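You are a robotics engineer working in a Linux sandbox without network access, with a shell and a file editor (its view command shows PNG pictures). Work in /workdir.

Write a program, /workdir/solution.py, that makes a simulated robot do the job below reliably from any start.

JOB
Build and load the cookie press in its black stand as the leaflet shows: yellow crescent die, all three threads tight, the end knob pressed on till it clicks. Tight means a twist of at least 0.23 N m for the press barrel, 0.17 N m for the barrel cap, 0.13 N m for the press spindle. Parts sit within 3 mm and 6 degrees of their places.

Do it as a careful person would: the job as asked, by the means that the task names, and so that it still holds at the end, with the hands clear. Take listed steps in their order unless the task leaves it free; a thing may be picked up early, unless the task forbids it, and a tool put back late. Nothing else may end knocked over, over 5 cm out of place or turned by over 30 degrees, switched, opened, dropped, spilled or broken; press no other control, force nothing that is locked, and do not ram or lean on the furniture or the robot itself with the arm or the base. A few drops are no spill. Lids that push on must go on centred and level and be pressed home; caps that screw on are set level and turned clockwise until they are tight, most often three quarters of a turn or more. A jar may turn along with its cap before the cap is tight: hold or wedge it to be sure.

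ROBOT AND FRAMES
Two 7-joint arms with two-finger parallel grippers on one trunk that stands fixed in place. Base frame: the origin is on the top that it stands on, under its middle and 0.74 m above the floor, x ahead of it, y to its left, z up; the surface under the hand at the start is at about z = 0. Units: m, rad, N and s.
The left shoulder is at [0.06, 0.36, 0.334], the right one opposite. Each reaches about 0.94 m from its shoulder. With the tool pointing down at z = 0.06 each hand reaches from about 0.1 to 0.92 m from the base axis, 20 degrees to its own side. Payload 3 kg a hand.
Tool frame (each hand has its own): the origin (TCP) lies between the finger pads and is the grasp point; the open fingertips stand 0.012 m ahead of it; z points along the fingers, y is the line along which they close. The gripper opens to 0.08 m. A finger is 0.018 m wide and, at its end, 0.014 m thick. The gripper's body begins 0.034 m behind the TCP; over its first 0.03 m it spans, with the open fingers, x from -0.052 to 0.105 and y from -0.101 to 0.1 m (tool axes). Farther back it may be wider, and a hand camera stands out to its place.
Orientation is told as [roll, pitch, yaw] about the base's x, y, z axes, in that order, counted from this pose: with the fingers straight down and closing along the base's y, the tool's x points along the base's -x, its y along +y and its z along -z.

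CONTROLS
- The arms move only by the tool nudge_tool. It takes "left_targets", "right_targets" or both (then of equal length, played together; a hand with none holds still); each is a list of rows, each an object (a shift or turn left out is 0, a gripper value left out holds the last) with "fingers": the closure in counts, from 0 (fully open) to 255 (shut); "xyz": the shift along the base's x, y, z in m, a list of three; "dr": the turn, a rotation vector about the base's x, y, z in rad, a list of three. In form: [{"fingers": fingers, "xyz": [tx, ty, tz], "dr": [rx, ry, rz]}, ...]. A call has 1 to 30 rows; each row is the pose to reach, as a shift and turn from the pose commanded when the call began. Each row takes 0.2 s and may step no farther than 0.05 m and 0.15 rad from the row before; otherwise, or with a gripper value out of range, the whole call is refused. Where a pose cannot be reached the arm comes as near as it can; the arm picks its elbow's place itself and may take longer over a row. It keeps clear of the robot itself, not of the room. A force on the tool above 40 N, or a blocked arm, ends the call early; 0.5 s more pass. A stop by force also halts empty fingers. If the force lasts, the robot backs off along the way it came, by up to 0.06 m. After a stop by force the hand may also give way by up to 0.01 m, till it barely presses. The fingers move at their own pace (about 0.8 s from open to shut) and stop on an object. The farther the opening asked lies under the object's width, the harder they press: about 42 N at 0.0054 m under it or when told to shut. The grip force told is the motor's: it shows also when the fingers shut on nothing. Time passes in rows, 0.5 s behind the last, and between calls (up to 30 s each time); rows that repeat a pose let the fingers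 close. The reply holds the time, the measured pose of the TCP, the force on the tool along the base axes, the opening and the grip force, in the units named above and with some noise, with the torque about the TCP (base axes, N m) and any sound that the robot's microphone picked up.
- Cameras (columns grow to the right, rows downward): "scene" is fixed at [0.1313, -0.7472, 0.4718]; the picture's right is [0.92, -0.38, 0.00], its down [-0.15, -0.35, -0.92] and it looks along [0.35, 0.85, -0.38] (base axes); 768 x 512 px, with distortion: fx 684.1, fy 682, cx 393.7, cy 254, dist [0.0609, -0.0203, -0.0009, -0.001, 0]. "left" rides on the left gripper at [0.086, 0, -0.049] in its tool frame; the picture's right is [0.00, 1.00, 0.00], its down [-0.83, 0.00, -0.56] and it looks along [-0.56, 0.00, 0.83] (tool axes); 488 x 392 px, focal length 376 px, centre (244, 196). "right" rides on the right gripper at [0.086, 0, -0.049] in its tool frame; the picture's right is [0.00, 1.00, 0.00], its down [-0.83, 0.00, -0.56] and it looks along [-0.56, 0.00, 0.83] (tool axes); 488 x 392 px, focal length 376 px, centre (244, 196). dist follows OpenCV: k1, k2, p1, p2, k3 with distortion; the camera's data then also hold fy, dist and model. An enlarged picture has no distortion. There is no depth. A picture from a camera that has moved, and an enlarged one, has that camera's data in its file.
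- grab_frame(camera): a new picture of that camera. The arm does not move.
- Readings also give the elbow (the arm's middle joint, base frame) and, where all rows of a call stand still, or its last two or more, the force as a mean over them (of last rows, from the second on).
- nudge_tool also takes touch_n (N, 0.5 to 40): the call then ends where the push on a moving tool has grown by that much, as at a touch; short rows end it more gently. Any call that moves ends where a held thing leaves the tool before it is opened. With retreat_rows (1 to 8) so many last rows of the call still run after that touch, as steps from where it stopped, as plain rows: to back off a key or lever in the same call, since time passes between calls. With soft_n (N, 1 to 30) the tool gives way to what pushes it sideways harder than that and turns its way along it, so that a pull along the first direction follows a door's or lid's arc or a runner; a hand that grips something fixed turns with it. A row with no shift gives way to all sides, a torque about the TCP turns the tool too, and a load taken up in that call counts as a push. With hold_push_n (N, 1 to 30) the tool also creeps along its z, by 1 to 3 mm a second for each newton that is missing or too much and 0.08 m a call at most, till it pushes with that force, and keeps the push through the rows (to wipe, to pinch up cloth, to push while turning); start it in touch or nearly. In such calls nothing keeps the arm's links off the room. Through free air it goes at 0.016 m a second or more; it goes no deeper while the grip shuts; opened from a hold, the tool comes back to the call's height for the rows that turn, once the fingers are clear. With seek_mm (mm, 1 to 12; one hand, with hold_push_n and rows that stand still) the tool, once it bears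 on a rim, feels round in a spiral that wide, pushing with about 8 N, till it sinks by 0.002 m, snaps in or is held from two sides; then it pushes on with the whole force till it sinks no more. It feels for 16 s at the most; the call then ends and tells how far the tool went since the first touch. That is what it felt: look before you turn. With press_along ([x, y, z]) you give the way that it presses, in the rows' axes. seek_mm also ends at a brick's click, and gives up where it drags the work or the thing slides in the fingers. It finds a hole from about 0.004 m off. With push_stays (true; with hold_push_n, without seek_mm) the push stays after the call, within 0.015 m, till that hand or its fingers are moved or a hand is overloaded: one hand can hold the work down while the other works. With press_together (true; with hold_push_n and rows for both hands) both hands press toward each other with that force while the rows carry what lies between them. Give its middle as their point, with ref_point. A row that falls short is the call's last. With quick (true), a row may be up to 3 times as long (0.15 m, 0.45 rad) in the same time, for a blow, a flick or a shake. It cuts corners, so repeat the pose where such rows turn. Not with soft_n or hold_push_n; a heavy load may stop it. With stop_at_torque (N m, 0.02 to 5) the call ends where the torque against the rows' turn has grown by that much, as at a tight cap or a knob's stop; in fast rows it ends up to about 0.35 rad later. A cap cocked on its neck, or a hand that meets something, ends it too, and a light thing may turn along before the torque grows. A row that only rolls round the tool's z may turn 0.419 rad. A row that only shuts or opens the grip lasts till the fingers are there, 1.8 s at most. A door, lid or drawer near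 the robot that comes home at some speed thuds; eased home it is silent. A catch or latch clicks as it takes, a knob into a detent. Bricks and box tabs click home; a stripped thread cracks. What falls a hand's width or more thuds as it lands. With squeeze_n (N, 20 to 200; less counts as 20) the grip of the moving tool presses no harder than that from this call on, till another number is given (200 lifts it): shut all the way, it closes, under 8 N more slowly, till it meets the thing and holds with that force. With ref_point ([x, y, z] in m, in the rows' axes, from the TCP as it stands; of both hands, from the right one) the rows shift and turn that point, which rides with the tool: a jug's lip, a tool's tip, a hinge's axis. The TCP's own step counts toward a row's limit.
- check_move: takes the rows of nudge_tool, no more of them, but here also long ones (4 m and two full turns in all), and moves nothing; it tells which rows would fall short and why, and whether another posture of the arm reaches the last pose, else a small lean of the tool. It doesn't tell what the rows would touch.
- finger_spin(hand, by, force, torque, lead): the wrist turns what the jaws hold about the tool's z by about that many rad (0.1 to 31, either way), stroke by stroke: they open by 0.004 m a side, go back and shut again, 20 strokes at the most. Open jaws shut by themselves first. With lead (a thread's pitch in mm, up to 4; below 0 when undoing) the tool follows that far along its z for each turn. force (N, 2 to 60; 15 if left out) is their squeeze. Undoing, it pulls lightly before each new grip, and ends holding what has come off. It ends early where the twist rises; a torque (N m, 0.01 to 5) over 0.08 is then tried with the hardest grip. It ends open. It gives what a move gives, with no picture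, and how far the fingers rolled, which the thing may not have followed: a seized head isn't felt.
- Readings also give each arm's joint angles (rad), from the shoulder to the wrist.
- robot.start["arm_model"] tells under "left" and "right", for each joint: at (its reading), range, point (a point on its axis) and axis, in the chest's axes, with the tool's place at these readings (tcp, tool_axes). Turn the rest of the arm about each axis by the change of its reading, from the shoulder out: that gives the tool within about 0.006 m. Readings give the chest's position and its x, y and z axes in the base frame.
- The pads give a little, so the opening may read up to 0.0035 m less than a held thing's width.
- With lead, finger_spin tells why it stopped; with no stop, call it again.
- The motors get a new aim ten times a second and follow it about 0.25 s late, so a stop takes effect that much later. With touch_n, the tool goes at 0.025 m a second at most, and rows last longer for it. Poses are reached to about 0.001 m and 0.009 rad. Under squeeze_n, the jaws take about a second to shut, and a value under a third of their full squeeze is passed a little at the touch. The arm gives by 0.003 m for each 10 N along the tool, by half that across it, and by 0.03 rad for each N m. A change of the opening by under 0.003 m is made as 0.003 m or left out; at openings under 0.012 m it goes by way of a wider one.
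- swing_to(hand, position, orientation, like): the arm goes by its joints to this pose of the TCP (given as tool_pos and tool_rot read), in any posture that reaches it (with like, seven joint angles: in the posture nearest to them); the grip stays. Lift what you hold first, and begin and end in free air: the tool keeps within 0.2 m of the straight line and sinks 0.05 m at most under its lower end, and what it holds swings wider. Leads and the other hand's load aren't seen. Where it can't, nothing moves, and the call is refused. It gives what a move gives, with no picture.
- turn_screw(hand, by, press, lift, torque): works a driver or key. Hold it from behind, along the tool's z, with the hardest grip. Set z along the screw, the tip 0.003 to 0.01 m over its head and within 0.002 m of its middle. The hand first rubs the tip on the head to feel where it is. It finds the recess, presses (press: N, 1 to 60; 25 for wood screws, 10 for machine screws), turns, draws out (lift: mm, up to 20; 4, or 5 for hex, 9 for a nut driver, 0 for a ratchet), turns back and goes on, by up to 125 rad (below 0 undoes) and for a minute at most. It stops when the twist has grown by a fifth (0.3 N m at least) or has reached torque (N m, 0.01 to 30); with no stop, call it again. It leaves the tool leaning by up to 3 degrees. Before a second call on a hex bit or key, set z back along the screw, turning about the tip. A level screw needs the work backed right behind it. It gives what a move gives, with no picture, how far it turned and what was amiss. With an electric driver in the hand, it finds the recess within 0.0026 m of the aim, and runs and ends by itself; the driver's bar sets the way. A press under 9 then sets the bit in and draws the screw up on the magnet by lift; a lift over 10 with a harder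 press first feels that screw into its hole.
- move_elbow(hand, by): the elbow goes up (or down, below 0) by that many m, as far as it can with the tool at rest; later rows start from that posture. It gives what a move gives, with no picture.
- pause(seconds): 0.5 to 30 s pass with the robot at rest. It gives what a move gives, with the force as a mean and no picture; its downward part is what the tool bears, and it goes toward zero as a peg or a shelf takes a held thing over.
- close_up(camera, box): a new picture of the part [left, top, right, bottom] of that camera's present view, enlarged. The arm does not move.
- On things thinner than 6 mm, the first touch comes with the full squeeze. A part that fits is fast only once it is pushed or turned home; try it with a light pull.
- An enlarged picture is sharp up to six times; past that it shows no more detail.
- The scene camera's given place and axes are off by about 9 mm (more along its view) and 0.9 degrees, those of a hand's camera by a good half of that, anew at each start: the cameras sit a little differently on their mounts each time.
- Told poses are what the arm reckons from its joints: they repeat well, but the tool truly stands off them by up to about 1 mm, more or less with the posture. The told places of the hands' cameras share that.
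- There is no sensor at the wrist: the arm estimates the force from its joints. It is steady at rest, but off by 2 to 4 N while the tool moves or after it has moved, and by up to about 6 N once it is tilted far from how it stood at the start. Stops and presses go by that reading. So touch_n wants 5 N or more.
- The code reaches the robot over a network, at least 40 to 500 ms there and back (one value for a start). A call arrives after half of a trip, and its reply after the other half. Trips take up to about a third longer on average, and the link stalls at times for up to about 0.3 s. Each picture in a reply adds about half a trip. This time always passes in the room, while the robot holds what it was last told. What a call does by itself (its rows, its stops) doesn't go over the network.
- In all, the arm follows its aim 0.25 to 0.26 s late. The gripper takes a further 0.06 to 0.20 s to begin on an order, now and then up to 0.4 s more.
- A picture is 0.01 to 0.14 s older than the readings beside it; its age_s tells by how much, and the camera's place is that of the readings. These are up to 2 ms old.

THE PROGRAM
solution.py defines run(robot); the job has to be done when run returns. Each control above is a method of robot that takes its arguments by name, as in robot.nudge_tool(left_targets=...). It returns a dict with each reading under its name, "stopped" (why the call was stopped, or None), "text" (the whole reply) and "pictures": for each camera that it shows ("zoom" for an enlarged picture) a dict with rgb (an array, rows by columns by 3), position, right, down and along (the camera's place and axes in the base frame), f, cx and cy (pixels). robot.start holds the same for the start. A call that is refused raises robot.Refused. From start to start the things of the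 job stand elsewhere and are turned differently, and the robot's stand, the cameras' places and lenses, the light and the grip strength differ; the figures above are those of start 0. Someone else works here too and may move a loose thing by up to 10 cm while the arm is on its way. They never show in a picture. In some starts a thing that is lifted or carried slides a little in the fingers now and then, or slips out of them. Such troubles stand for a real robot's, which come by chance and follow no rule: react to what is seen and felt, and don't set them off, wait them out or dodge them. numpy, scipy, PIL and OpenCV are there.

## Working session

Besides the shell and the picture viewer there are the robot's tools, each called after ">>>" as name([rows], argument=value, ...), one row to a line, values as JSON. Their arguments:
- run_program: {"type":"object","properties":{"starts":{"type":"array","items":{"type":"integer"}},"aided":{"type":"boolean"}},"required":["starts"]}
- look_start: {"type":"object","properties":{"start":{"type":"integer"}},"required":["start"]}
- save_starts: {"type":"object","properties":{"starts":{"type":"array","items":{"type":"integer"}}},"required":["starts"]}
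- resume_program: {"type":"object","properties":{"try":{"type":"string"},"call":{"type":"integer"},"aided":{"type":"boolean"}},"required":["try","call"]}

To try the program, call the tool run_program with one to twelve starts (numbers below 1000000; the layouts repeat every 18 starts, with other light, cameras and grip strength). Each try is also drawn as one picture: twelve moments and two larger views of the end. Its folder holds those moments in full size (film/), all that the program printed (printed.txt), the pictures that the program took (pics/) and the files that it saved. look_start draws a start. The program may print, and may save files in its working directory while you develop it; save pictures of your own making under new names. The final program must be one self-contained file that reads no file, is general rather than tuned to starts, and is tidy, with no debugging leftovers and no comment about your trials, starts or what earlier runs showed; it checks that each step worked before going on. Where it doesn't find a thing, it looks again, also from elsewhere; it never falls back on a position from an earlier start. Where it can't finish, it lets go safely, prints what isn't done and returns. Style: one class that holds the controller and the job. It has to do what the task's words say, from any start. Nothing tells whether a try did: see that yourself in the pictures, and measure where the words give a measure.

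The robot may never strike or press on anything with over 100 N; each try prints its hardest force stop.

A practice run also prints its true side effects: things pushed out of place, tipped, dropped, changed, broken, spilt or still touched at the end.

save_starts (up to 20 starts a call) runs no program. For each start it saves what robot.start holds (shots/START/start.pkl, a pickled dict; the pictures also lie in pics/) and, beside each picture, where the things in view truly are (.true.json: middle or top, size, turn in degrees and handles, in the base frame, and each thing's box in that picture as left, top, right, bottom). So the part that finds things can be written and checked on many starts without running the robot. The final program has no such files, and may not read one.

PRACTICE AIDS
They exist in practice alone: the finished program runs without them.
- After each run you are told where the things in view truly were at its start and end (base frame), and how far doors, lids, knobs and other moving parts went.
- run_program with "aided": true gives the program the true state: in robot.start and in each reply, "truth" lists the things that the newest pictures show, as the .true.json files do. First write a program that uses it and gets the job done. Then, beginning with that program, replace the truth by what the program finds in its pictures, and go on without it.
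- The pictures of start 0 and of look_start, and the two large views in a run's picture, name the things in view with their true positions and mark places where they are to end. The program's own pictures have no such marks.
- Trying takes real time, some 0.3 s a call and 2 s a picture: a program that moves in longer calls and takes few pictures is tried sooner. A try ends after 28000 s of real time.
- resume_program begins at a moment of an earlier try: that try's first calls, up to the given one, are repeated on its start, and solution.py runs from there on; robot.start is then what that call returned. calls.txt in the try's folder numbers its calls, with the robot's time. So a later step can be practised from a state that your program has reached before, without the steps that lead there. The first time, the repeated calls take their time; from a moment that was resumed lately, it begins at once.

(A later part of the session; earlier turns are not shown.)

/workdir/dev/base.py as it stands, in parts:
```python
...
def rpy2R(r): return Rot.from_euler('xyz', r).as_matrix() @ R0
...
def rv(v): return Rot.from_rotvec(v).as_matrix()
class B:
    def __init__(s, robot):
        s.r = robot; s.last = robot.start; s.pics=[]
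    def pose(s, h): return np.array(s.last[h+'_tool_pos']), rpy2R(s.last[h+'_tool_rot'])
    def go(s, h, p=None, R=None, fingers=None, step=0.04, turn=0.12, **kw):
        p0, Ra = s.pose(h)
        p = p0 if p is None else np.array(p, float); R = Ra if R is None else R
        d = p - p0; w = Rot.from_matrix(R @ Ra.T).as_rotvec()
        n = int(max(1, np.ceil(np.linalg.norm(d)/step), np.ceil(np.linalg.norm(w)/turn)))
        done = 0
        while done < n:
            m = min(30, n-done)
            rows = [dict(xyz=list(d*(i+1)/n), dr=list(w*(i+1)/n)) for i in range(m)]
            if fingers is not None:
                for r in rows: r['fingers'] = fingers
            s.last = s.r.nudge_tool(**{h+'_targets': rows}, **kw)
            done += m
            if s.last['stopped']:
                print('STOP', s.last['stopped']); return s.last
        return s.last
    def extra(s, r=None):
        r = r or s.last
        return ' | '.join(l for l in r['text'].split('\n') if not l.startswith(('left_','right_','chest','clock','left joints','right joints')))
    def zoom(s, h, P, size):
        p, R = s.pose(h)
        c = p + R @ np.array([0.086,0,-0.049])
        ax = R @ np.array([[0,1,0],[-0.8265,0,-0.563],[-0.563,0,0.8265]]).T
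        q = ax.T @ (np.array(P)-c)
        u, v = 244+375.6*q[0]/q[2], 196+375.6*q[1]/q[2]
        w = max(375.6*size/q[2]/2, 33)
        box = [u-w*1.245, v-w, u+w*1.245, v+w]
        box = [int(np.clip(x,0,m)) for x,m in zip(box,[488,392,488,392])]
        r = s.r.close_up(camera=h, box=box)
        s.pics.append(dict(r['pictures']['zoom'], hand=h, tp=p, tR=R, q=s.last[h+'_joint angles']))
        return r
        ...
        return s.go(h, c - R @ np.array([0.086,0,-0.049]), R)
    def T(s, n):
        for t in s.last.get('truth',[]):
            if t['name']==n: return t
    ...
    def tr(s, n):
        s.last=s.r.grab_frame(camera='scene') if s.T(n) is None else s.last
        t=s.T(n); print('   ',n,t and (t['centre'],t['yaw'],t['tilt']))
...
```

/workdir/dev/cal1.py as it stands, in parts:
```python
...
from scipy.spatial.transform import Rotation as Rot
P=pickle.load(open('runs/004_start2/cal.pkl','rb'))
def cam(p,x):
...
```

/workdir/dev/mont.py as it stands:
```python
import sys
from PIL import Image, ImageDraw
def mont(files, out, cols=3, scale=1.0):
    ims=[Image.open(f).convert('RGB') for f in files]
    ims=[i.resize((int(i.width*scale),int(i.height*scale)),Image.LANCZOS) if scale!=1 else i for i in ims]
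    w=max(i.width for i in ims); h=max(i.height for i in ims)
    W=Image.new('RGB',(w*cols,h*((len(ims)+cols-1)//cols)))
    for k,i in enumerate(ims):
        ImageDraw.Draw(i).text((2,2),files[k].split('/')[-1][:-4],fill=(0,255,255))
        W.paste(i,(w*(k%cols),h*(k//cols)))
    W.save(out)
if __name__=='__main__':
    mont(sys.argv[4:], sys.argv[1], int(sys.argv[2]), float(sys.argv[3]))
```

View /workdir/m.png

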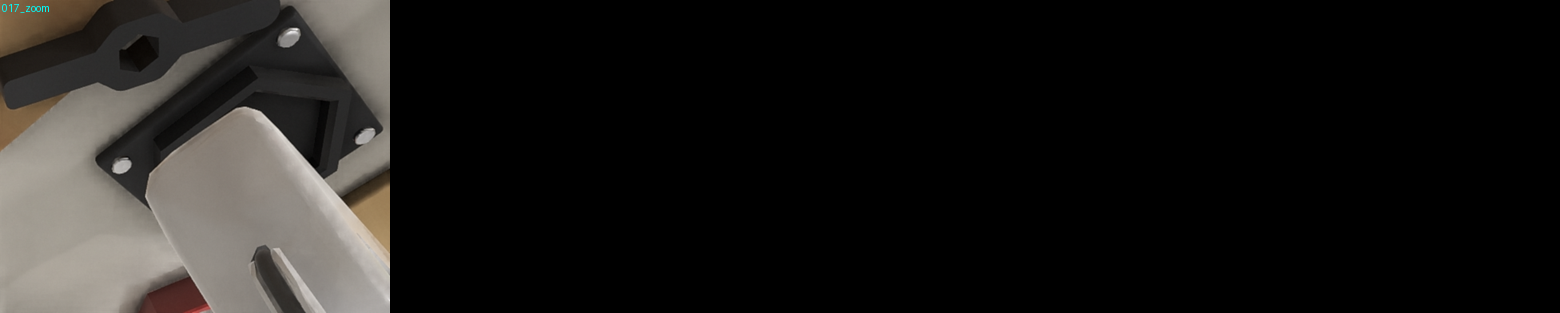

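View /workdir/runs/005_start3/film.png

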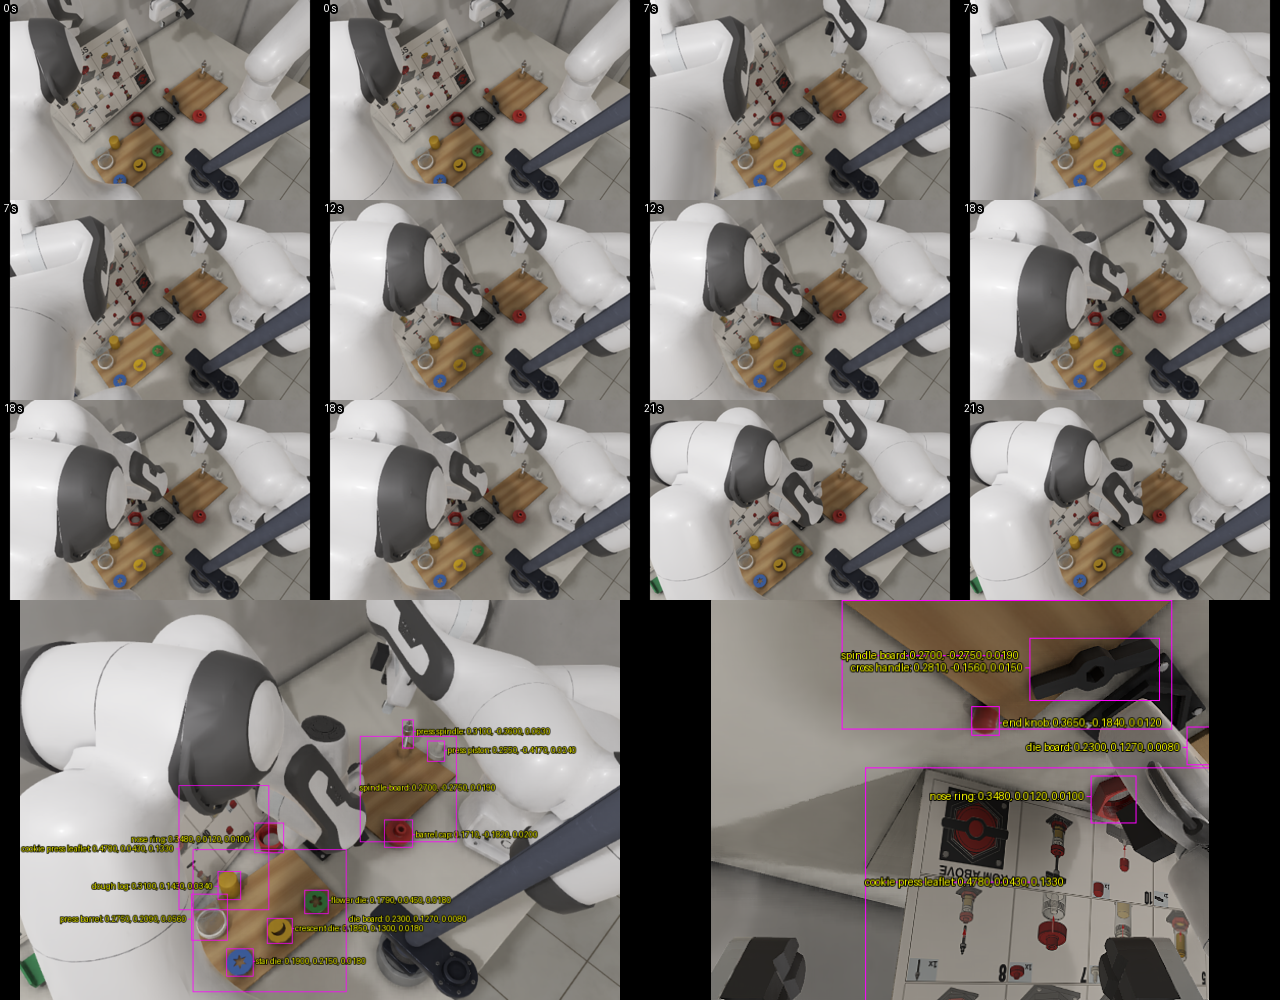

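```bash
cd /workdir && python3 -c "
import pickle
for s in range(18):
    d=pickle.load(open(f'shots/{s}/start.pkl','rb'))
    print(s,d['left_tool_pos'],d['right_tool_pos'],d['left_tool_rot'],d['right_tool_rot'],d['arm_model']['left']['point'][0],d['chest position'],d['pictures']['left']['f'])
"; cat runs/005_start3/calls.txt
```

```text
0 [0.5873, 0.3129, 0.3429] [0.6632, -0.1943, 0.3332] [0.0, 0.0, 0.002] [0.0, 0.0, 0.0] [0.06, 0.36, 0.0] [0.0001, 0.0, 0.3342] 375.6
1 [0.5447, 0.1307, 0.3086] [0.4968, -0.2758, 0.3197] [0.0, -0.002, 0.0] [0.0, 0.0, 0.0] [0.06, 0.36, 0.0] [0.0, -0.0, 0.334] 375.6
2 [0.4349, 0.3526, 0.3248] [0.5516, -0.0942, 0.2741] [0.0, 0.002, 0.0] [0.0, 0.0, 0.0] [0.06, 0.36, 0.0] [-0.0001, 0.0001, 0.334] 375.6
3 [0.6268, 0.1123, 0.2513] [0.4836, -0.3166, 0.2583] [0.0, 0.0, -0.002] [0.0, 0.0, 0.0] [0.06, 0.36, 0.0] [0.0002, 0.0001, 0.334] 375.6
4 [0.5378, 0.1565, 0.3001] [0.5462, -0.2582, 0.3265] [0.0, 0.0, 0.0] [0.0, 0.0, 0.0] [0.06, 0.36, 0.0] [-0.0, -0.0002, 0.334] 375.6
5 [0.4933, 0.3464, 0.2843] [0.5493, -0.1086, 0.2685] [0.0, 0.0, 0.0] [0.0, 0.0, 0.0] [0.06, 0.36, 0.0] [0.0002, -0.0001, 0.334] 375.6
6 [0.5982, 0.2089, 0.2429] [0.5632, -0.3687, 0.3088] [0.0, 0.0, 0.0] [0.0, 0.002, 0.0] [0.06, 0.36, 0.0] [0.0, 0.0001, 0.3341] 375.6
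7 [0.666, 0.1545, 0.2402] [0.5142, -0.3181, 0.2454] [0.0, 0.0, 0.0] [0.0, 0.0, -0.002] [0.06, 0.36, 0.0] [-0.0, -0.0002, 0.3341] 375.6
8 [0.5163, 0.2162, 0.2534] [0.5745, -0.2537, 0.2468] [0.0, 0.0, -0.002] [0.0, 0.0, 0.0] [0.06, 0.36, 0.0] [0.0002, -0.0, 0.334] 375.6
9 [0.4636, 0.3134, 0.3021] [0.514, -0.094, 0.3218] [0.0, 0.0, 0.0] [0.003, 0.002, -0.005] [0.06, 0.36, 0.0] [0.0, 0.0, 0.3341] 375.6
10 [0.4423, 0.1995, 0.265] [0.5232, -0.199, 0.2963] [0.0, 0.0, 0.0] [0.0, 0.0, 0.0] [0.06, 0.36, 0.0] [-0.0001, -0.0001, 0.334] 375.6
11 [0.5975, 0.11, 0.3241] [0.5736, -0.3826, 0.2986] [0.0, 0.0, 0.0] [0.0, 0.0, 0.0] [0.06, 0.36, 0.0] [-0.0, -0.0, 0.334] 375.6
12 [0.5492, 0.1933, 0.2754] [0.588, -0.2401, 0.2956] [0.0, 0.0, 0.0] [0.0, 0.0, 0.0] [0.06, 0.36, 0.0] [0.0001, -0.0002, 0.334] 375.6
13 [0.5744, 0.3893, 0.3164] [0.5418, -0.0713, 0.2578] [0.0, 0.0, -0.002] [0.002, -0.001, -0.002] [0.06, 0.36, 0.0] [0.0001, -0.0001, 0.334] 375.6
14 [0.5385, 0.3884, 0.3024] [0.6257, -0.1661, 0.2743] [0.0, 0.002, -0.002] [0.0, 0.0, 0.0] [0.06, 0.36, 0.0] [-0.0001, 0.0, 0.3339] 375.6
15 [0.4877, 0.2638, 0.3445] [0.6066, -0.2488, 0.2902] [0.0, 0.0, 0.0] [0.0, 0.0, 0.0] [0.06, 0.36, 0.0] [-0.0002, 0.0001, 0.3339] 375.6
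16 [0.5734, 0.3224, 0.2893] [0.5722, -0.2399, 0.3369] [0.0, 0.0, 0.0] [-0.002, -0.003, -0.002] [0.06, 0.36, 0.0] [0.0003, -0.0, 0.3342] 375.6
17 [0.5527, 0.0906, 0.298] [0.5826, -0.3226, 0.3149] [0.0, 0.0, 0.0] [0.0, 0.0, -0.002] [0.06, 0.36, 0.0] [-0.0001, -0.0001, 0.3341] 375.6
1 1.6 s nudge_tool
2 3.7 s nudge_tool
3 6.6 s nudge_tool
4 7.4 s nudge_tool
5 10.2 s nudge_tool
6 11.5 s nudge_tool
7 12.3 s nudge_tool
8 13.7 s nudge_tool
9 16.1 s nudge_tool
10 17.5 s nudge_tool
11 18.7 s nudge_tool
12 20.4 s nudge_tool
13 21.2 s nudge_tool
14 21.3 s close_up
```

```bash
cd /workdir
python3 - <<'EOF'
s=open('dev/base.py').read()
s=s[:s.index("    def T(s, n):")]+'''    def tr(s, n, h='left'):
        t=None
        for c in (h,'scene'):
            r=s.r.grab_frame(camera=c)
            t=[t for t in r.get('truth',[]) if t['name']==n]
            if t: t=t[0]; break
        print('   ',n,t and (t['centre'],t['yaw'],t['tilt'])); return t
    def st(s, h, tag=''):
        l=s.last; print(tag, l[h+'_tool_pos'], l[h+'_tool_rot'], 'F',l[h+'_wrist_force'], 'M',l[h+'_ft_torque'], 'o',l[h+'_opening'], l[h+'_grip_force'], s.extra())
    def fing(s, h, w, **kw):
        s.last=s.r.nudge_tool(**{h+'_targets':[dict(fingers=int(round(255*(1-w/0.08))))]*3}, **kw); return s.last
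    def fine(s,h,p,R):
        s.go(h,p,R); s.go(h,p,R)
    def up(s):
        for h in ('left','right'): s.go(h,[*s.pose(h)[0][:2],0.38])
    def pick(s,h,p,yaw,w=0.08,sq=20,zs=0.2,R=None):
        R=rpy2R([0,0,yaw]) if R is None else R; p=np.array(p)
        s.go(h,[*s.pose(h)[0][:2],max(zs,s.pose(h)[0][2])])
        s.go(h,[p[0],p[1],zs],R,fingers=int(255*(1-w/0.08)))
        s.fine(h,p-R[:,2]*0.05,R); s.go(h,p,R,step=0.015); s.st(h,'at')
        s.fing(h,0,squeeze_n=sq); s.st(h,'gripped')
        s.go(h,[p[0],p[1],zs],step=0.02); s.st(h,'lifted')
        return not s.last['stopped']
'''
open('dev/base.py','w').write(s)
EOF
cat dev/base.py > solution.py; cat >> solution.py <<'EOF'
def run(robot):
    b = B(robot); b.up()
    S = np.array([0.28,-0.07,0.0]); h='left'
    def cam(z=0.02,sz=0.12):
        b.zoom('left',S+[0,0,z],sz)
    b.go('right',[0.35,-0.4,0.38])
    b.go(h,[0.35,0.2,0.38])
    p=[0.344,0.008]; yaw=130
    while not b.pick(h,[p[0],p[1],0.021],np.radians((yaw-90+30)%60-30)):
        t=b.tr('nose ring'); p=t['centre']; yaw=t['yaw']
    R=rpy2R([0,0,0])
    b.go(h,S+[0,0,0.2],R); b.fine(h,S+[0,0,0.04],R); cam()
    b.go(h,S+[0,0,0.02],R,step=0.003,touch_n=6); b.st(h,'touch'); cam(); b.tr('nose ring')
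    b.fing(h,0.075); b.go(h,S+[0,0,0.1]); cam(); b.tr('nose ring')
    b.pick(h,[0.185,0.13,0.0255],0,w=0.065)
    b.go(h,S+[0,0,0.2],R); b.fine(h,S+[0,0,0.046],R); cam()
    b.go(h,S+[0,0,0.03],R,step=0.003,touch_n=6); b.st(h,'touch'); cam()
    b.go(h,b.pose(h)[0]+[0,0,0.0015]); b.fing(h,0.06); b.st(h,'open');b.go(h,S+[0,0,0.1]); cam(); b.tr('crescent die')
    b.pick(h,[0.275,0.209,0.088],0,sq=30,zs=0.25)
    b.go(h,S+[0,0,0.25],R); b.fine(h,S+[0,0,0.112],R); cam(0.04)
    b.go(h,S+[0,0,0.085],R,step=0.003,touch_n=6); b.st(h,'touch'); cam(0.04); b.tr('press barrel')
    for i in range(3):
        b.last=robot.finger_spin(hand=h,by=12,force=20,torque=0.35,lead=2); b.st(h,'spin'); cam(0.04); b.tr('press barrel')
EOF
cat > dev/show.sh <<'EOF'
cd /workdir; d=$(ls -d runs/* | tail -1); cut -c1-${W:-330} $d/printed.txt; ls $d/pics/*zoom.png >/dev/null 2>&1 && python3 dev/mont.py m.png ${1:-4} ${2:-0.7} $d/pics/*zoom.png; echo $d; tail -1 $d/calls.txt; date
EOF
```

```text
(no output)
```

>>> run_program(starts=[3], aided=true)

```text
start 3: the program ran to its end; ended at 174 s after 63 calls; force stops 0; side effects: none; picture: runs/006_start3/film.png
truly, at the start (base frame, m): nose ring middle [0.344, 0.008, 0.01], turned 130.0 degrees; crescent die middle [0.185, 0.13, 0.018], turned -94.0 degrees; dough log middle [0.31, 0.143, 0.034], turned 176.0 degrees; press piston middle [0.255, -0.417, 0.024], turned -9.0 degrees; cross handle middle [0.281, -0.156, 0.015], turned 149.0 degrees; press barrel middle [0.275, 0.209, 0.056], turned -94.0 degrees; barrel cap middle [0.171, -0.182, 0.02], turned -85.0 degrees; press spindle middle [0.31, -0.36, 0.063], turned -90.0 degrees; end knob middle [0.365, -0.184, 0.012], turned -173.0 degrees; cookie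 press leaflet middle [0.523, 0.025, 0.133], turned -84.0 degrees; spindle board middle [0.27, -0.275, 0.019], turned -90.0 degrees
truly, at the end (base frame, m): nose ring middle [0.28, -0.07, 0.016], turned 152.0 degrees; crescent die middle [0.279, -0.07, 0.011], turned -92.0 degrees; dough log middle [0.31, 0.143, 0.034], turned 176.0 degrees; cross handle middle [0.281, -0.156, 0.015], turned 149.0 degrees; press barrel middle [0.28, -0.07, 0.061], turned -100.0 degrees; barrel cap middle [0.171, -0.182, 0.02], turned -85.0 degrees; press spindle middle [0.31, -0.36, 0.063], turned -90.0 degrees; end knob middle [0.365, -0.184, 0.012], turned -173.0 degrees; die board middle [0.23, 0.127, 0.008], turned -94.0 degrees; spindle board middle [0.27, -0.275, 0.019], turned -90.0 degrees; cookie press leaflet middle [0.523, 0.025, 0.133], turned -84.0 degrees; thumb nut middle [0.41, 0.32, 0.008], turned -90.0 degrees; upper bearing block middle [0.343, 0.355, 0.019], turned -90.0 degrees
071, 0.016], 150.0, 0)
    nose ring ([0.28, -0.071, 0.016], 150.0, 0)
at [0.186, 0.1303, 0.0251] [-0.002, -0.003, -0.003] F [-0.2, 0.9, 1.1] M [-0.23, 0.04, -0.04] o 0.0655 0.2 
gripped [0.1859, 0.1303, 0.0249] [0.005, 0.004, -0.003] F [-0.7, 0.9, 0.4] M [-0.24, 0.01, -0.06] o 0.0433 17.1 
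lifted [0.1849, 0.1308, 0.2004] [0.002, 0.005, -0.002] F [-0.2, 0.3, -0.4] M [-0.09, -0.1, -0.1] o 0.0433 17.3 
STOP stopped in row 5 (left hand): the force on the tool changed by as much as was asked; the commanded pose now lies on the row's line, as far along as the tool got
touch [0.2799, -0.0701, 0.038] [0.004, 0.0, -0.002] F [0.3, 2.1, 1.1] M [-0.29, 0.13, 0.04] o 0.0433 17.8 stopped in row 5 (left hand): the force on the tool changed by as much as was asked; the commanded pose now lies on the row's line, as far along as the tool got
open [0.28, -0.0698, 0.0395] [0.004, 0.0, -0.002] F [0.7, 2.1, 0.7] M [-0.27, 0.1, -0.02] o 0.0605 0.0 
    crescent die ([0.279, -0.07, 0.011], -94.0, 0)
at [0.275, 0.2092, 0.0878] [-0.004, 0.002, 0.002] F [1.4, 0.4, 1.4] M [-0.14, 0.2, 0.14] o 0.08 0.0 
gripped [0.2751, 0.2093, 0.0879] [-0.004, 0.002, 0.002] F [1.0, 0.2, 1.4] M [-0.15, 0.15, 0.13] o 0.046 29.9 
lifted [0.2747, 0.2093, 0.2503] [0.001, 0.005, 0.003] F [0.5, 0.5, -1.3] M [-0.03, 0.14, -0.11] o 0.046 29.9 
STOP stopped in row 7 (left hand): the force on the tool changed by as much as was asked; the commanded pose now lies on the row's line, as far along as the tool got
touch [0.2795, -0.0703, 0.0991] [0.002, 0.002, -0.004] F [0.7, 0.5, 1.2] M [-0.16, 0.12, 0.16] o 0.046 29.2 stopped in row 7 (left hand): the force on the tool changed by as much as was asked; the commanded pose now lies on the row's line, as far along as the tool got
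    press barrel ([0.28, -0.071, 0.067], -94.0, 0)
spin [0.2797, -0.0699, 0.0949] [0.0, 0.007, -2.554] F [0.1, 0.7, 0.8] M [-0.06, -0.09, 0.07] o 0.0698 0.0 fingers rolled: 12.008 | strokes: 5
    press barrel ([0.28, -0.07, 0.063], -61.0, 0)
spin [0.2798, -0.0696, 0.0942] [0.0, 0.009, -2.55] F [-0.6, 0.4, 1.1] M [-0.1, -0.13, -0.05] o 0.0694 0.1 fingers rolled: 7.295 | strokes: 5 | stopped: the twist at the wrist rose to the torque asked for
    press barrel ([0.28, -0.07, 0.061], -101.0, 0)
spin [0.2798, -0.0695, 0.0943] [0.0, 0.01, -2.704] F [0.8, 1.2, -0.5] M [-0.12, 0.0, -0.02] o 0.0679 0.0 fingers rolled: 0.035 | strokes: 2 | stopped: the twist at the wrist rose to the torque asked for
    press barrel ([0.28, -0.07, 0.061], -100.0, 0)
```

```bash
bash /workdir/dev/show.sh
```

```text
at [0.3439, 0.0078, 0.0207] [0.002, -0.007, -0.34] F [0.7, 0.5, 2.6] M [-0.15, 0.03, 0.09] o 0.08 0.1 
gripped [0.3434, 0.0078, 0.0216] [-0.005, -0.004, -0.34] F [0.5, 1.4, 0.6] M [-0.24, -0.01, 0.0] o 0.0558 18.4 
lifted [0.3441, 0.0083, 0.1996] [-0.005, -0.004, -0.34] F [1.3, -0.2, -1.8] M [0.01, 0.1, -0.1] o 0.0558 18.2 
STOP stopped in row 6 (left hand): the force on the tool changed by as much as was asked; the commanded pose now lies on the row's line, as far along as the tool got
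touch [0.2801, -0.0703, 0.0266] [-0.004, 0.0, 0.002] F [0.3, 0.8, 0.7] M [-0.26, 0.0, 0.12] o 0.0558 18.7 stopped in row 6 (left hand): the force on the tool changed by as much as was asked; the commanded pose now lies on the row's line, as far along as the tool got
    nose ring ([0.28, -0.071, 0.016], 150.0, 0)
    nose ring ([0.28, -0.071, 0.016], 150.0, 0)
at [0.186, 0.1303, 0.0251] [-0.002, -0.003, -0.003] F [-0.2, 0.9, 1.1] M [-0.23, 0.04, -0.04] o 0.0655 0.2 
gripped [0.1859, 0.1303, 0.0249] [0.005, 0.004, -0.003] F [-0.7, 0.9, 0.4] M [-0.24, 0.01, -0.06] o 0.0433 17.1 
lifted [0.1849, 0.1308, 0.2004] [0.002, 0.005, -0.002] F [-0.2, 0.3, -0.4] M [-0.09, -0.1, -0.1] o 0.0433 17.3 
STOP stopped in row 5 (left hand): the force on the tool changed by as much as was asked; the commanded pose now lies on the row's line, as far along as the tool got
touch [0.2799, -0.0701, 0.038] [0.004, 0.0, -0.002] F [0.3, 2.1, 1.1] M [-0.29, 0.13, 0.04] o 0.0433 17.8 stopped in row 5 (left hand): the force on the tool changed by as much as was asked; the commanded pose now lies on the row's line, as far along as the tool got
open [0.28, -0.0698, 0.0395] [0.004, 0.0, -0.002] F [0.7, 2.1, 0.7] M [-0.27, 0.1, -0.02] o 0.0605 0.0 
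    crescent die ([0.279, -0.07, 0.011], -94.0, 0)
at [0.275, 0.2092, 0.0878] [-0.004, 0.002, 0.002] F [1.4, 0.4, 1.4] M [-0.14, 0.2, 0.14] o 0.08 0.0 
gripped [0.2751, 0.2093, 0.0879] [-0.004, 0.002, 0.002] F [1.0, 0.2, 1.4] M [-0.15, 0.15, 0.13] o 0.046 29.9 
lifted [0.2747, 0.2093, 0.2503] [0.001, 0.005, 0.003] F [0.5, 0.5, -1.3] M [-0.03, 0.14, -0.11] o 0.046 29.9 
STOP stopped in row 7 (left hand): the force on the tool changed by as much as was asked; the commanded pose now lies on the row's line, as far along as the tool got
touch [0.2795, -0.0703, 0.0991] [0.002, 0.002, -0.004] F [0.7, 0.5, 1.2] M [-0.16, 0.12, 0.16] o 0.046 29.2 stopped in row 7 (left hand): the force on the tool changed by as much as was asked; the commanded pose now lies on the row's line, as far along as the tool got
    press barrel ([0.28, -0.071, 0.067], -94.0, 0)
spin [0.2797, -0.0699, 0.0949] [0.0, 0.007, -2.554] F [0.1, 0.7, 0.8] M [-0.06, -0.09, 0.07] o 0.0698 0.0 fingers rolled: 12.008 | strokes: 5
    press barrel ([0.28, -0.07, 0.063], -61.0, 0)
spin [0.2798, -0.0696, 0.0942] [0.0, 0.009, -2.55] F [-0.6, 0.4, 1.1] M [-0.1, -0.13, -0.05] o 0.0694 0.1 fingers rolled: 7.295 | strokes: 5 | stopped: the twist at the wrist rose to the torque asked for
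    press barrel ([0.28, -0.07, 0.061], -101.0, 0)
spin [0.2798, -0.0695, 0.0943] [0.0, 0.01, -2.704] F [0.8, 1.2, -0.5] M [-0.12, 0.0, -0.02] o 0.0679 0.0 fingers rolled: 0.035 | strokes: 2 | stopped: the twist at the wrist rose to the torque asked for
    press barrel ([0.28, -0.07, 0.061], -100.0, 0)
runs/006_start3
63 173.7 s grab_frame
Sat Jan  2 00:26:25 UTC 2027
```

View /workdir/m.png

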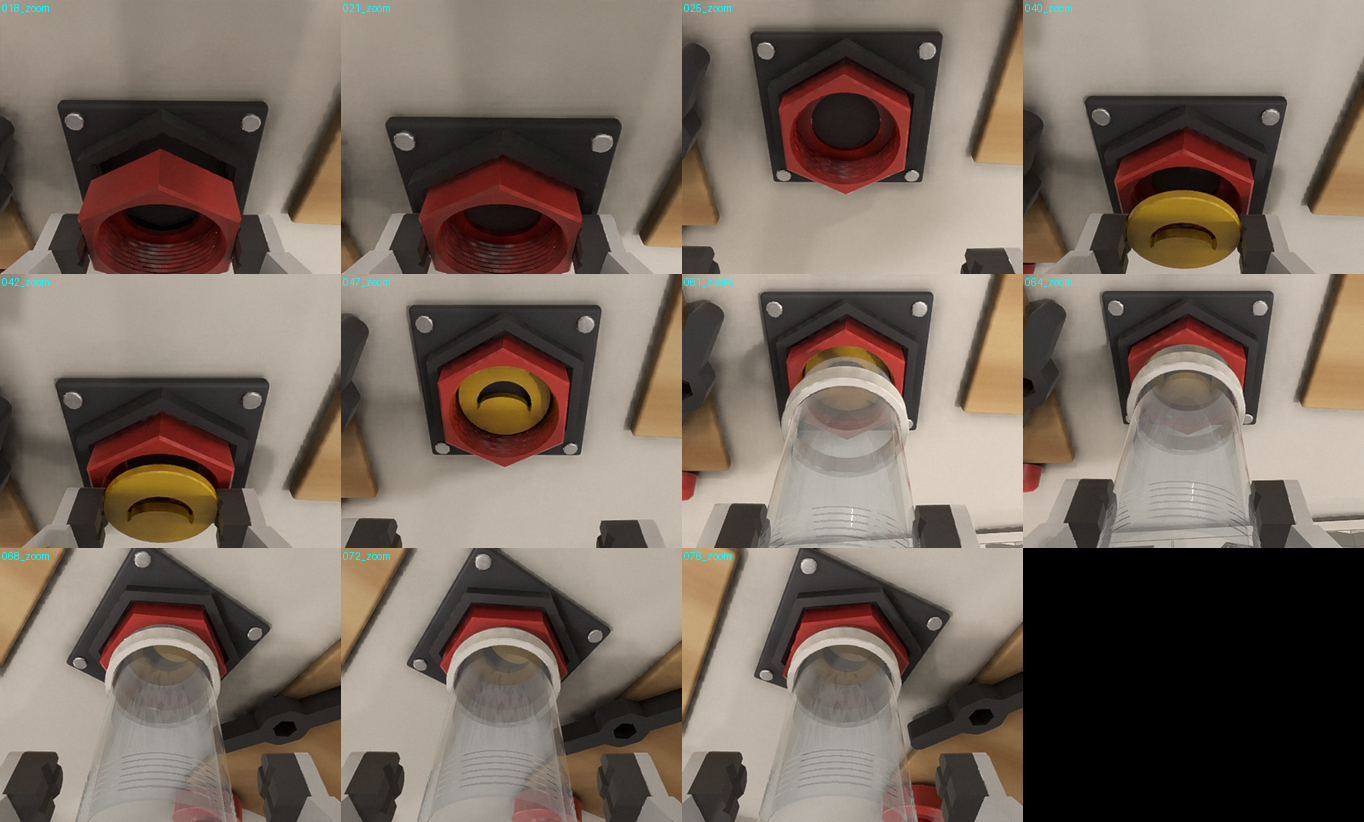

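```bash
cd /workdir
python3 - <<'EOF'
s=open('dev/base.py').read()
s=s.replace("class B:","""_log=open('log.txt','w')
def print(*a): _log.write(' '.join(str(x) for x in a)+'\\n'); _log.flush()
class B:""").replace("print('STOP', s.last['stopped']); return","return").replace("if not l.startswith(","if not l.startswith(").replace("return ' | '.join(l for l","return ' | '.join(l.replace('the force on the tool changed by as much as was asked; the commanded pose now lies on the row\\'s line, as far along as the tool got','TOUCH') for l")
open('dev/base.py','w').write(s)
EOF
sed -i 's/printed.txt/log.txt/' dev/show.sh
cat dev/base.py > solution.py; cat >> solution.py <<'EOF'
def run(robot):
    b = B(robot); b.last=robot.pause(seconds=0.5)
    S = np.array([0.28,-0.07,0.0]); h='left'; R=rpy2R([0,0,0])
    def cam(z=0.02,sz=0.12): b.zoom(h,S+[0,0,z],sz)
    b.go(h,S+[0,0,0.2]); b.go(h,None,R)
    b.pick(h,[0.31,0.143,0.058],0,w=0.06,zs=0.22)
    b.go(h,S+[0,0,0.22],R); b.fine(h,S+[0,0,0.165],R); cam(0.11)
    b.go(h,S+[0,0,0.115],R,step=0.004,touch_n=6); b.st(h,'touch'); cam(0.1)
    b.go(h,b.pose(h)[0]+[0,0,0.001]); b.fing(h,0.05); b.st(h,'open');b.go(h,S+[0,0,0.22]); cam(0.06); b.tr('dough log')
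    b.go(h,[0.3,0.25,0.3])
    h='right'
    a=np.array([0,-np.sin(0.26),np.cos(0.26)])
    b.go(h,[0.3,-0.42,0.3],R); b.st(h)
    b.pick(h,np.array([0.255,-0.417,0.024])+a*0.021,0,w=0.04,zs=0.2,R=rv([0.26,0,0])@R)
    b.go(h,[0.3,-0.4,0.22],R);b.go(h,S+[0,0,0.22],R); b.fine(h,S+[0,0,0.155],R); cam(0.11); b.tr('press piston',h)
    b.go(h,S+[0,0,0.115],R,step=0.004,touch_n=6); b.st(h,'touch'); cam(0.1)
    b.go(h,b.pose(h)[0]+[0,0,0.001]); b.fing(h,0.03); b.st(h,'open');b.go(h,S+[0,0,0.22]); cam(0.08); b.tr('press piston',h)
    b.pick(h,[0.170,-0.182,0.026],0,zs=0.2,R=rv([0,-0.21,0])@R)
    b.go(h,None,R); b.go(h,S+[0,0,0.2],R); b.fine(h,S+[0,0,0.14],R); cam(0.11); b.tr('barrel cap',h)
    b.go(h,S+[0,0,0.11],R,step=0.003,touch_n=6); b.st(h,'touch'); cam(0.1); b.tr('barrel cap',h)
    for i in range(2):
        b.last=robot.finger_spin(hand=h,by=25,force=20,torque=0.27,lead=2); b.st(h,'spin'); b.tr('barrel cap',h)
    cam(0.1)
    b.go(h,S+[0,0,0.25]); b.go(h,None,R)
    b.pick(h,[0.31,-0.36,0.098],0,w=0.05,zs=0.27)
    b.go(h,S+[0,0,0.27],R); b.fine(h,S+[0,0,0.235],R); cam(0.15);b.tr('press spindle',h)
    b.go(h,S+[0,0,0.19],R,step=0.003,touch_n=6); b.st(h,'touch'); cam(0.15);b.tr('press spindle',h)
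    for i in range(3):
        b.last=robot.finger_spin(hand=h,by=25,force=20,torque=0.21,lead=2); b.st(h,'spin'); b.tr('press spindle',h)
    cam(0.18)
EOF
```

```text
(no output)
```

>>> resume_program(try="006_start3", call=63, aided=true)

```text
start 3: the program crashed; ended at 221 s after 35 calls; force stops 0; side effects: press dough broken; picture: runs/007_start3/film.png
truly, at the start (base frame, m): nose ring middle [0.344, 0.008, 0.01], turned 130.0 degrees; crescent die middle [0.185, 0.13, 0.018], turned -94.0 degrees; dough log middle [0.31, 0.143, 0.034], turned 176.0 degrees; press piston middle [0.255, -0.417, 0.024], turned -9.0 degrees; cross handle middle [0.281, -0.156, 0.015], turned 149.0 degrees; press barrel middle [0.275, 0.209, 0.056], turned -94.0 degrees; barrel cap middle [0.171, -0.182, 0.02], turned -85.0 degrees; press spindle middle [0.31, -0.36, 0.063], turned -90.0 degrees; end knob middle [0.365, -0.184, 0.012], turned -173.0 degrees; cookie press leaflet middle [0.523, 0.025, 0.133], turned -84.0 degrees; spindle board middle [0.27, -0.275, 0.019], turned -90.0 degrees
truly, at the end (base frame, m): nose ring middle [0.28, -0.07, 0.016], turned 152.0 degrees; crescent die middle [0.279, -0.07, 0.011], turned -92.0 degrees; dough log middle [0.281, -0.072, 0.039], turned 171.0 degrees; press piston middle [0.255, -0.417, 0.024], turned -9.0 degrees; cross handle middle [0.281, -0.156, 0.015], turned 149.0 degrees; press barrel middle [0.28, -0.07, 0.061], turned -100.0 degrees; press spindle middle [0.31, -0.36, 0.063], turned -90.0 degrees; end knob middle [0.365, -0.184, 0.012], turned -173.0 degrees; spindle board middle [0.27, -0.275, 0.019], turned -90.0 degrees; middle bearing block middle [0.275, 0.355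, 0.021], turned -90.0 degrees; upper bearing block middle [0.343, 0.355, 0.019], turned -90.0 degrees; thumb nut middle [0.41, 0.32, 0.008], turned -90.0 degrees; die board middle [0.23, 0.127, 0.008], turned -94.0 degrees; middle bearing block middle [0.275, 0.425, 0.021], turned -90.0 degrees; upper bearing block middle [0.343, 0.425, 0.019], turned -90.0 degrees; dough chute middle [0.42, 0.43, 0.017], turned -90.0 degrees
Traceback (most recent call last):
  File "solution.py", line 86, in run
    b.go(h,[0.3,-0.4,0.22],R);b.go(h,S+[0,0,0.22],R); b.fine(h,S+[0,0,0.155],R); cam(0.11); b.tr('press piston',h)
                                                                                 ~~~^^^^^^
  File "solution.py", line 75, in cam
    def cam(z=0.02,sz=0.12): b.zoom(h,S+[0,0,z],sz)
                             ~~~~~~^^^^^^^^^^^^^^^^
  File "solution.py", line 41, in zoom
    r = s.r.close_up(camera=h, box=box)
Refused: the box must be [left, top, right, bottom]
```

```bash
bash /workdir/dev/show.sh
```

```text
at [0.31, 0.1423, 0.0584] [0.0, -0.007, -0.003] F [1.0, 0.7, 0.3] M [-0.18, 0.09, 0.01] o 0.0597 0.1 
gripped [0.31, 0.1424, 0.0584] [0.0, -0.007, -0.003] F [1.0, 0.7, 0.4] M [-0.16, 0.11, 0.0] o 0.0234 15.9 
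lifted [0.3097, 0.1432, 0.2202] [0.002, -0.002, 0.0] F [-0.3, 1.0, 0.3] M [-0.23, -0.04, -0.2] o 0.0199 17.3 
touch [0.2802, -0.0706, 0.1202] [0.0, -0.002, 0.0] F [0.1, -0.3, 1.0] M [-0.09, -0.07, -0.05] o 0.0199 17.2 stopped in row 13 (left hand): TOUCH
open [0.2798, -0.0705, 0.1208] [-0.001, -0.002, 0.0] F [-0.1, 0.7, 0.8] M [-0.19, -0.09, -0.11] o 0.0499 0.0 
    dough log ([0.281, -0.072, 0.039], 171.0, 0)
 [0.2998, -0.4201, 0.2996] [0.0, 0.0, 0.0] F [0.9, -0.6, 0.9] M [0.11, 0.18, 0.15] o 0.08 0.0 
at [0.2665, -0.4263, 0.2014] [0.228, 0.014, 0.007] F [0.7, 0.6, 0.5] M [-0.12, 0.15, 0.09] o 0.0402 0.1 right hand out of reach, approached as far as the arm can: row 1 (row 1: joint 2, 4 at its end (1 is at the shoulder); short by 0.009 m and 0.0 rad)
gripped [0.2665, -0.4263, 0.2013] [0.228, 0.014, 0.007] F [0.7, 0.5, 0.7] M [-0.12, 0.16, 0.09] o 0.0 21.1 
lifted [0.266, -0.4255, 0.2013] [0.228, 0.014, 0.007] F [0.3, 0.3, 0.2] M [-0.09, 0.13, 0.12] o 0.0 21.2 right hand out of reach, approached as far as the arm can: row 1 (row 1: joint 2, 4 at its end (1 is at the shoulder); short by 0.012 m and 0.0 rad)
runs/007_start3
97 221.1 s nudge_tool
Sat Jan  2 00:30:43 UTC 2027
```

View /workdir/m.png

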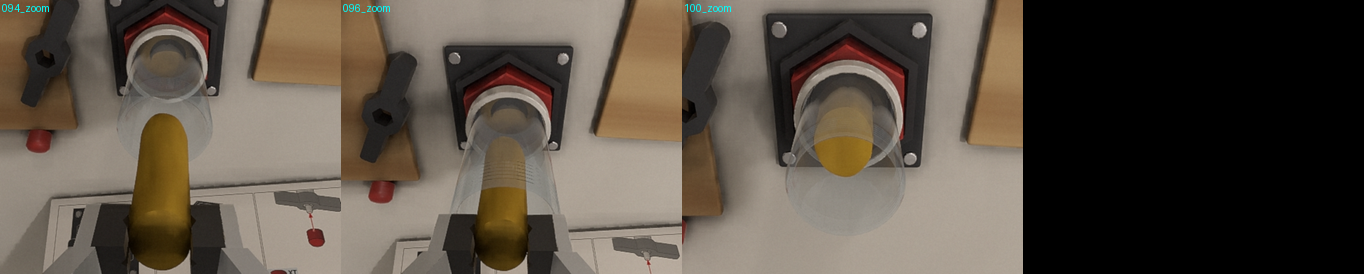

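```bash
cd /workdir
cat > dev/kin.py <<'EOF'
class K:
    def __init__(s, start):
        s.m={h:{k:np.array(v,float) for k,v in start['arm_model'][h].items()} for h in ('left','right')}
        s.chest=np.array(start['chest position'])
    def fk(s,h,q):
        m=s.m[h]; q=np.atleast_2d(q); n=len(q)
        R=np.tile(np.eye(3),(n,1,1)); t=np.tile(s.chest,(n,1)); P=[];W=[]
        for i in range(7):
            P.append(R@m['point'][i]+t); W.append(R@m['axis'][i])
            R=R@Rot.from_rotvec(np.outer(q[:,i]-m['at'][i],m['axis'][i])).as_matrix()
            t=P[-1]-R@m['point'][i]
        return R@m['tcp']+t, R@m['tool_axes'].T, np.stack(P,1), np.stack(W,1)
    def ik(s,h,p,R,q,it=60,pull=0.3):
        m=s.m[h]; lo,hi=m['range'].T; q=np.array(q,float); mid=(lo+hi)/2; half=(hi-lo)/2
        for k in range(it):
            tp,tR,P,W=s.fk(h,q)
            e=np.c_[p-tp,0.3*Rot.from_matrix(R@tR.transpose(0,2,1)).as_rotvec()]
            J=np.concatenate([np.cross(W,tp[:,None]-P),0.3*W],2).transpose(0,2,1)
            Ji=J.transpose(0,2,1)@np.linalg.inv(J@J.transpose(0,2,1)+4e-4*np.eye(6))
            u=(q-mid)/half; g=-pull*u**7*(k<it-10)
            dq=g+(Ji@(e-(J@g[...,None])[...,0])[...,None])[...,0]
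            q=np.clip(q+dq*np.minimum(1,0.4/(np.abs(dq).max(1,keepdims=True)+1e-9)),lo+0.03,hi-0.03)
        return q,np.linalg.norm(e,axis=1)
    def best(s,h,p,R,q0,n=60):
        lo,hi=s.m[h]['range'].T
        seeds=np.r_[[q0],np.random.default_rng(0).uniform(lo*.7+hi*.3,lo*.3+hi*.7,(n,7))]
        q,e=s.ik(h,np.array(p),R,seeds); q=q[e<1e-3]
        if not len(q): return None
        mg=np.minimum(q-lo,hi-q).min(1)
        c=np.linalg.norm(q-q0,axis=1)+3*np.maximum(0,0.25-mg)/0.25
        return q[np.argmin(c)]
EOF
cat > /tmp/t.py <<'EOF'
import sys; sys.path.insert(0,'dev')
exec(open('dev/base.py').read().replace("_log=open('log.txt','w')","_log=sys.stdout")); exec(open('dev/kin.py').read())
import time
d=pickle.load(open('shots/2/start.pkl','rb')); k=K(d)
for p in pickle.load(open('runs/004_start2/cal.pkl','rb'))[::4]:
    tp,tR,_,_=k.fk(p['hand'],p['q']); print(np.round((tp[0]-p['tp'])*1e3,1),np.round(Rot.from_matrix(tR[0]@p['tR'].T).as_rotvec(),3))
for h in ('left','right'):
  for P,t in (([0.255,-0.422,0.044],0.26),([0.255,-0.422,0.044],0),([0.073,-0.161,0.012],0),([0.17,-0.182,0.026],0),([0.19,-0.259,0.02],0),([0.2,0.32,0.025],0),([0.2,0.32,0.12],0),([0.275,0.38,0.03],0)):
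    for yaw in (0,1.57,3.14,-1.57):
        t0=time.time(); q=k.best(h,P,rv([t,0,0])@rpy2R([0,0,yaw]),np.array(d[h+'_joint angles']))
        if yaw==0 or q is not None and yaw==3.14: print(h,P,t,yaw,None if q is None else q.round(2),round(time.time()-t0,2))
import json
for s,(u,v) in ((6,(423,386)),(6,(427,437)),(6,(440,505)),(4,(337,395)),(12,(357,312))):
    c=json.load(open(f'shots/{s}/pics/000_scene.json')); r=np.array(c['along'])+np.array(c['right'])*(u-c['cx'])/c['f']+np.array(c['down'])*(v-c['cy'])/c['f']
    print(s,[(np.array(c['position'])+r*(z-c['position'][2])/r[2]).round(3) for z in (0,0.07,0.3)])
EOF
python3 /tmp/t.py
```

```text
[0.1 0.1 0.1] [ 0.    -0.     0.001]
[-0.5  0.4 -0. ] [ 0.001  0.001 -0.   ]
[0.4 0.1 0.1] [ 0.001 -0.001 -0.001]
[-0.1 -0.3  0.3] [-0.002 -0.001 -0.001]
[-0.4 -0.3  0.2] [-0.001  0.001  0.   ]
[ 0.4 -0.3  0.3] [-0.001 -0.     0.   ]
left [0.255, -0.422, 0.044] 0.26 0 None 0.03
left [0.255, -0.422, 0.044] 0 0 None 0.03
left [0.073, -0.161, 0.012] 0 0 [ 1.74  0.56 -0.15  2.27  0.26  0.33  1.36] 0.03
left [0.073, -0.161, 0.012] 0 3.14 [ 0.9   0.67  0.55  2.22 -0.82  0.46 -1.03] 0.03
left [0.17, -0.182, 0.026] 0 0 [ 1.39  0.57 -0.01  2.17  0.02  0.4   1.36] 0.03
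left [0.17, -0.182, 0.026] 0 3.14 [ 0.75  0.69  0.56  2.13 -0.74  0.53 -1.27] 0.03
left [0.19, -0.259, 0.02] 0 0 [ 1.32  0.74  0.04  1.85 -0.05  0.55  1.4 ] 0.03
left [0.19, -0.259, 0.02] 0 3.14 [ 0.91  0.82  0.46  1.82 -0.58  0.63 -1.42] 0.03
left [0.2, 0.32, 0.025] 0 0 None 0.03
left [0.2, 0.32, 0.025] 0 3.14 [ 0.9   0.25 -0.23  2.98  2.53  0.1   1.28] 0.03
left [0.2, 0.32, 0.12] 0 0 None 0.03
left [0.275, 0.38, 0.03] 0 0 [ 0.15  0.25  0.11  2.88  2.09 -0.03 -1.83] 0.03
left [0.275, 0.38, 0.03] 0 3.14 [ 0.04  0.27  0.18  2.84  2.21 -0.06  1.15] 0.03
right [0.255, -0.422, 0.044] 0.26 0 None 0.03
right [0.255, -0.422, 0.044] 0.26 3.14 [-0.56  0.35 -0.26  2.8  -2.2  -0.33 -1.75] 0.03
right [0.255, -0.422, 0.044] 0 0 [-0.35  0.17 -0.35  2.96 -1.96 -0.06  1.27] 0.03
right [0.255, -0.422, 0.044] 0 3.14 [-0.4   0.21  0.43  2.89  2.18 -0.1   0.97] 0.03
right [0.073, -0.161, 0.012] 0 0 [ 2.01  0.33 -0.15  2.86  2.31  0.07 -0.44] 0.03
right [0.073, -0.161, 0.012] 0 3.14 [ 0.81  0.34  0.29  2.89 -2.21  0.12  0.15] 0.03
right [0.17, -0.182, 0.026] 0 0 [ 1.4   0.27 -0.02  2.88  2.15  0.01 -0.77] 0.03
right [0.17, -0.182, 0.026] 0 3.14 [ 1.08  0.31  0.13  2.77  2.63 -0.08  1.71] 0.03
right [0.19, -0.259, 0.02] 0 0 [ 1.15  0.28 -0.15  2.92  2.52  0.07 -1.51] 0.03
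right [0.19, -0.259, 0.02] 0 3.14 [ 0.15  0.28  0.16  2.92 -2.51  0.07 -0.33] 0.03
right [0.2, 0.32, 0.025] 0 0 [ 1.29  0.88  0.09  1.56 -0.1   0.7   1.43] 0.03
right [0.2, 0.32, 0.025] 0 3.14 [ 0.95  0.97  0.5   1.54 -0.59  0.79 -1.45] 0.03
right [0.2, 0.32, 0.12] 0 0 [ 1.26  0.7   0.13  1.61 -0.11  0.84  1.43] 0.03
right [0.2, 0.32, 0.12] 0 3.14 [ 0.88  0.81  0.6   1.59 -0.54  0.92 -1.47] 0.03
right [0.275, 0.38, 0.03] 0 0 [ 1.25  1.14  0.07  1.05 -0.08  0.96  1.32] 0.03
right [0.275, 0.38, 0.03] 0 3.14 [ 1.04  1.19  0.42  1.03 -0.46  1.   -1.67] 0.03
6 [array([0.068, 0.002, 0.   ]), array([0.065, 0.005, 0.07 ]), array([0.057, 0.015, 0.3  ])]
6 [array([-0.008,  0.004,  0.   ]), array([-0.005,  0.007,  0.07 ]), array([0.002, 0.017, 0.3  ])]
6 [array([-0.106, -0.005,  0.   ]), array([-0.097, -0.001,  0.07 ]), array([-0.068,  0.011,  0.3  ])]
4 [array([0.071, 0.014, 0.   ]), array([0.07 , 0.007, 0.07 ]), array([ 0.065, -0.013,  0.3  ])]
12 [array([0.083, 0.029, 0.   ]), array([0.075, 0.02 , 0.07 ]), array([ 0.048, -0.011,  0.3  ])]
```

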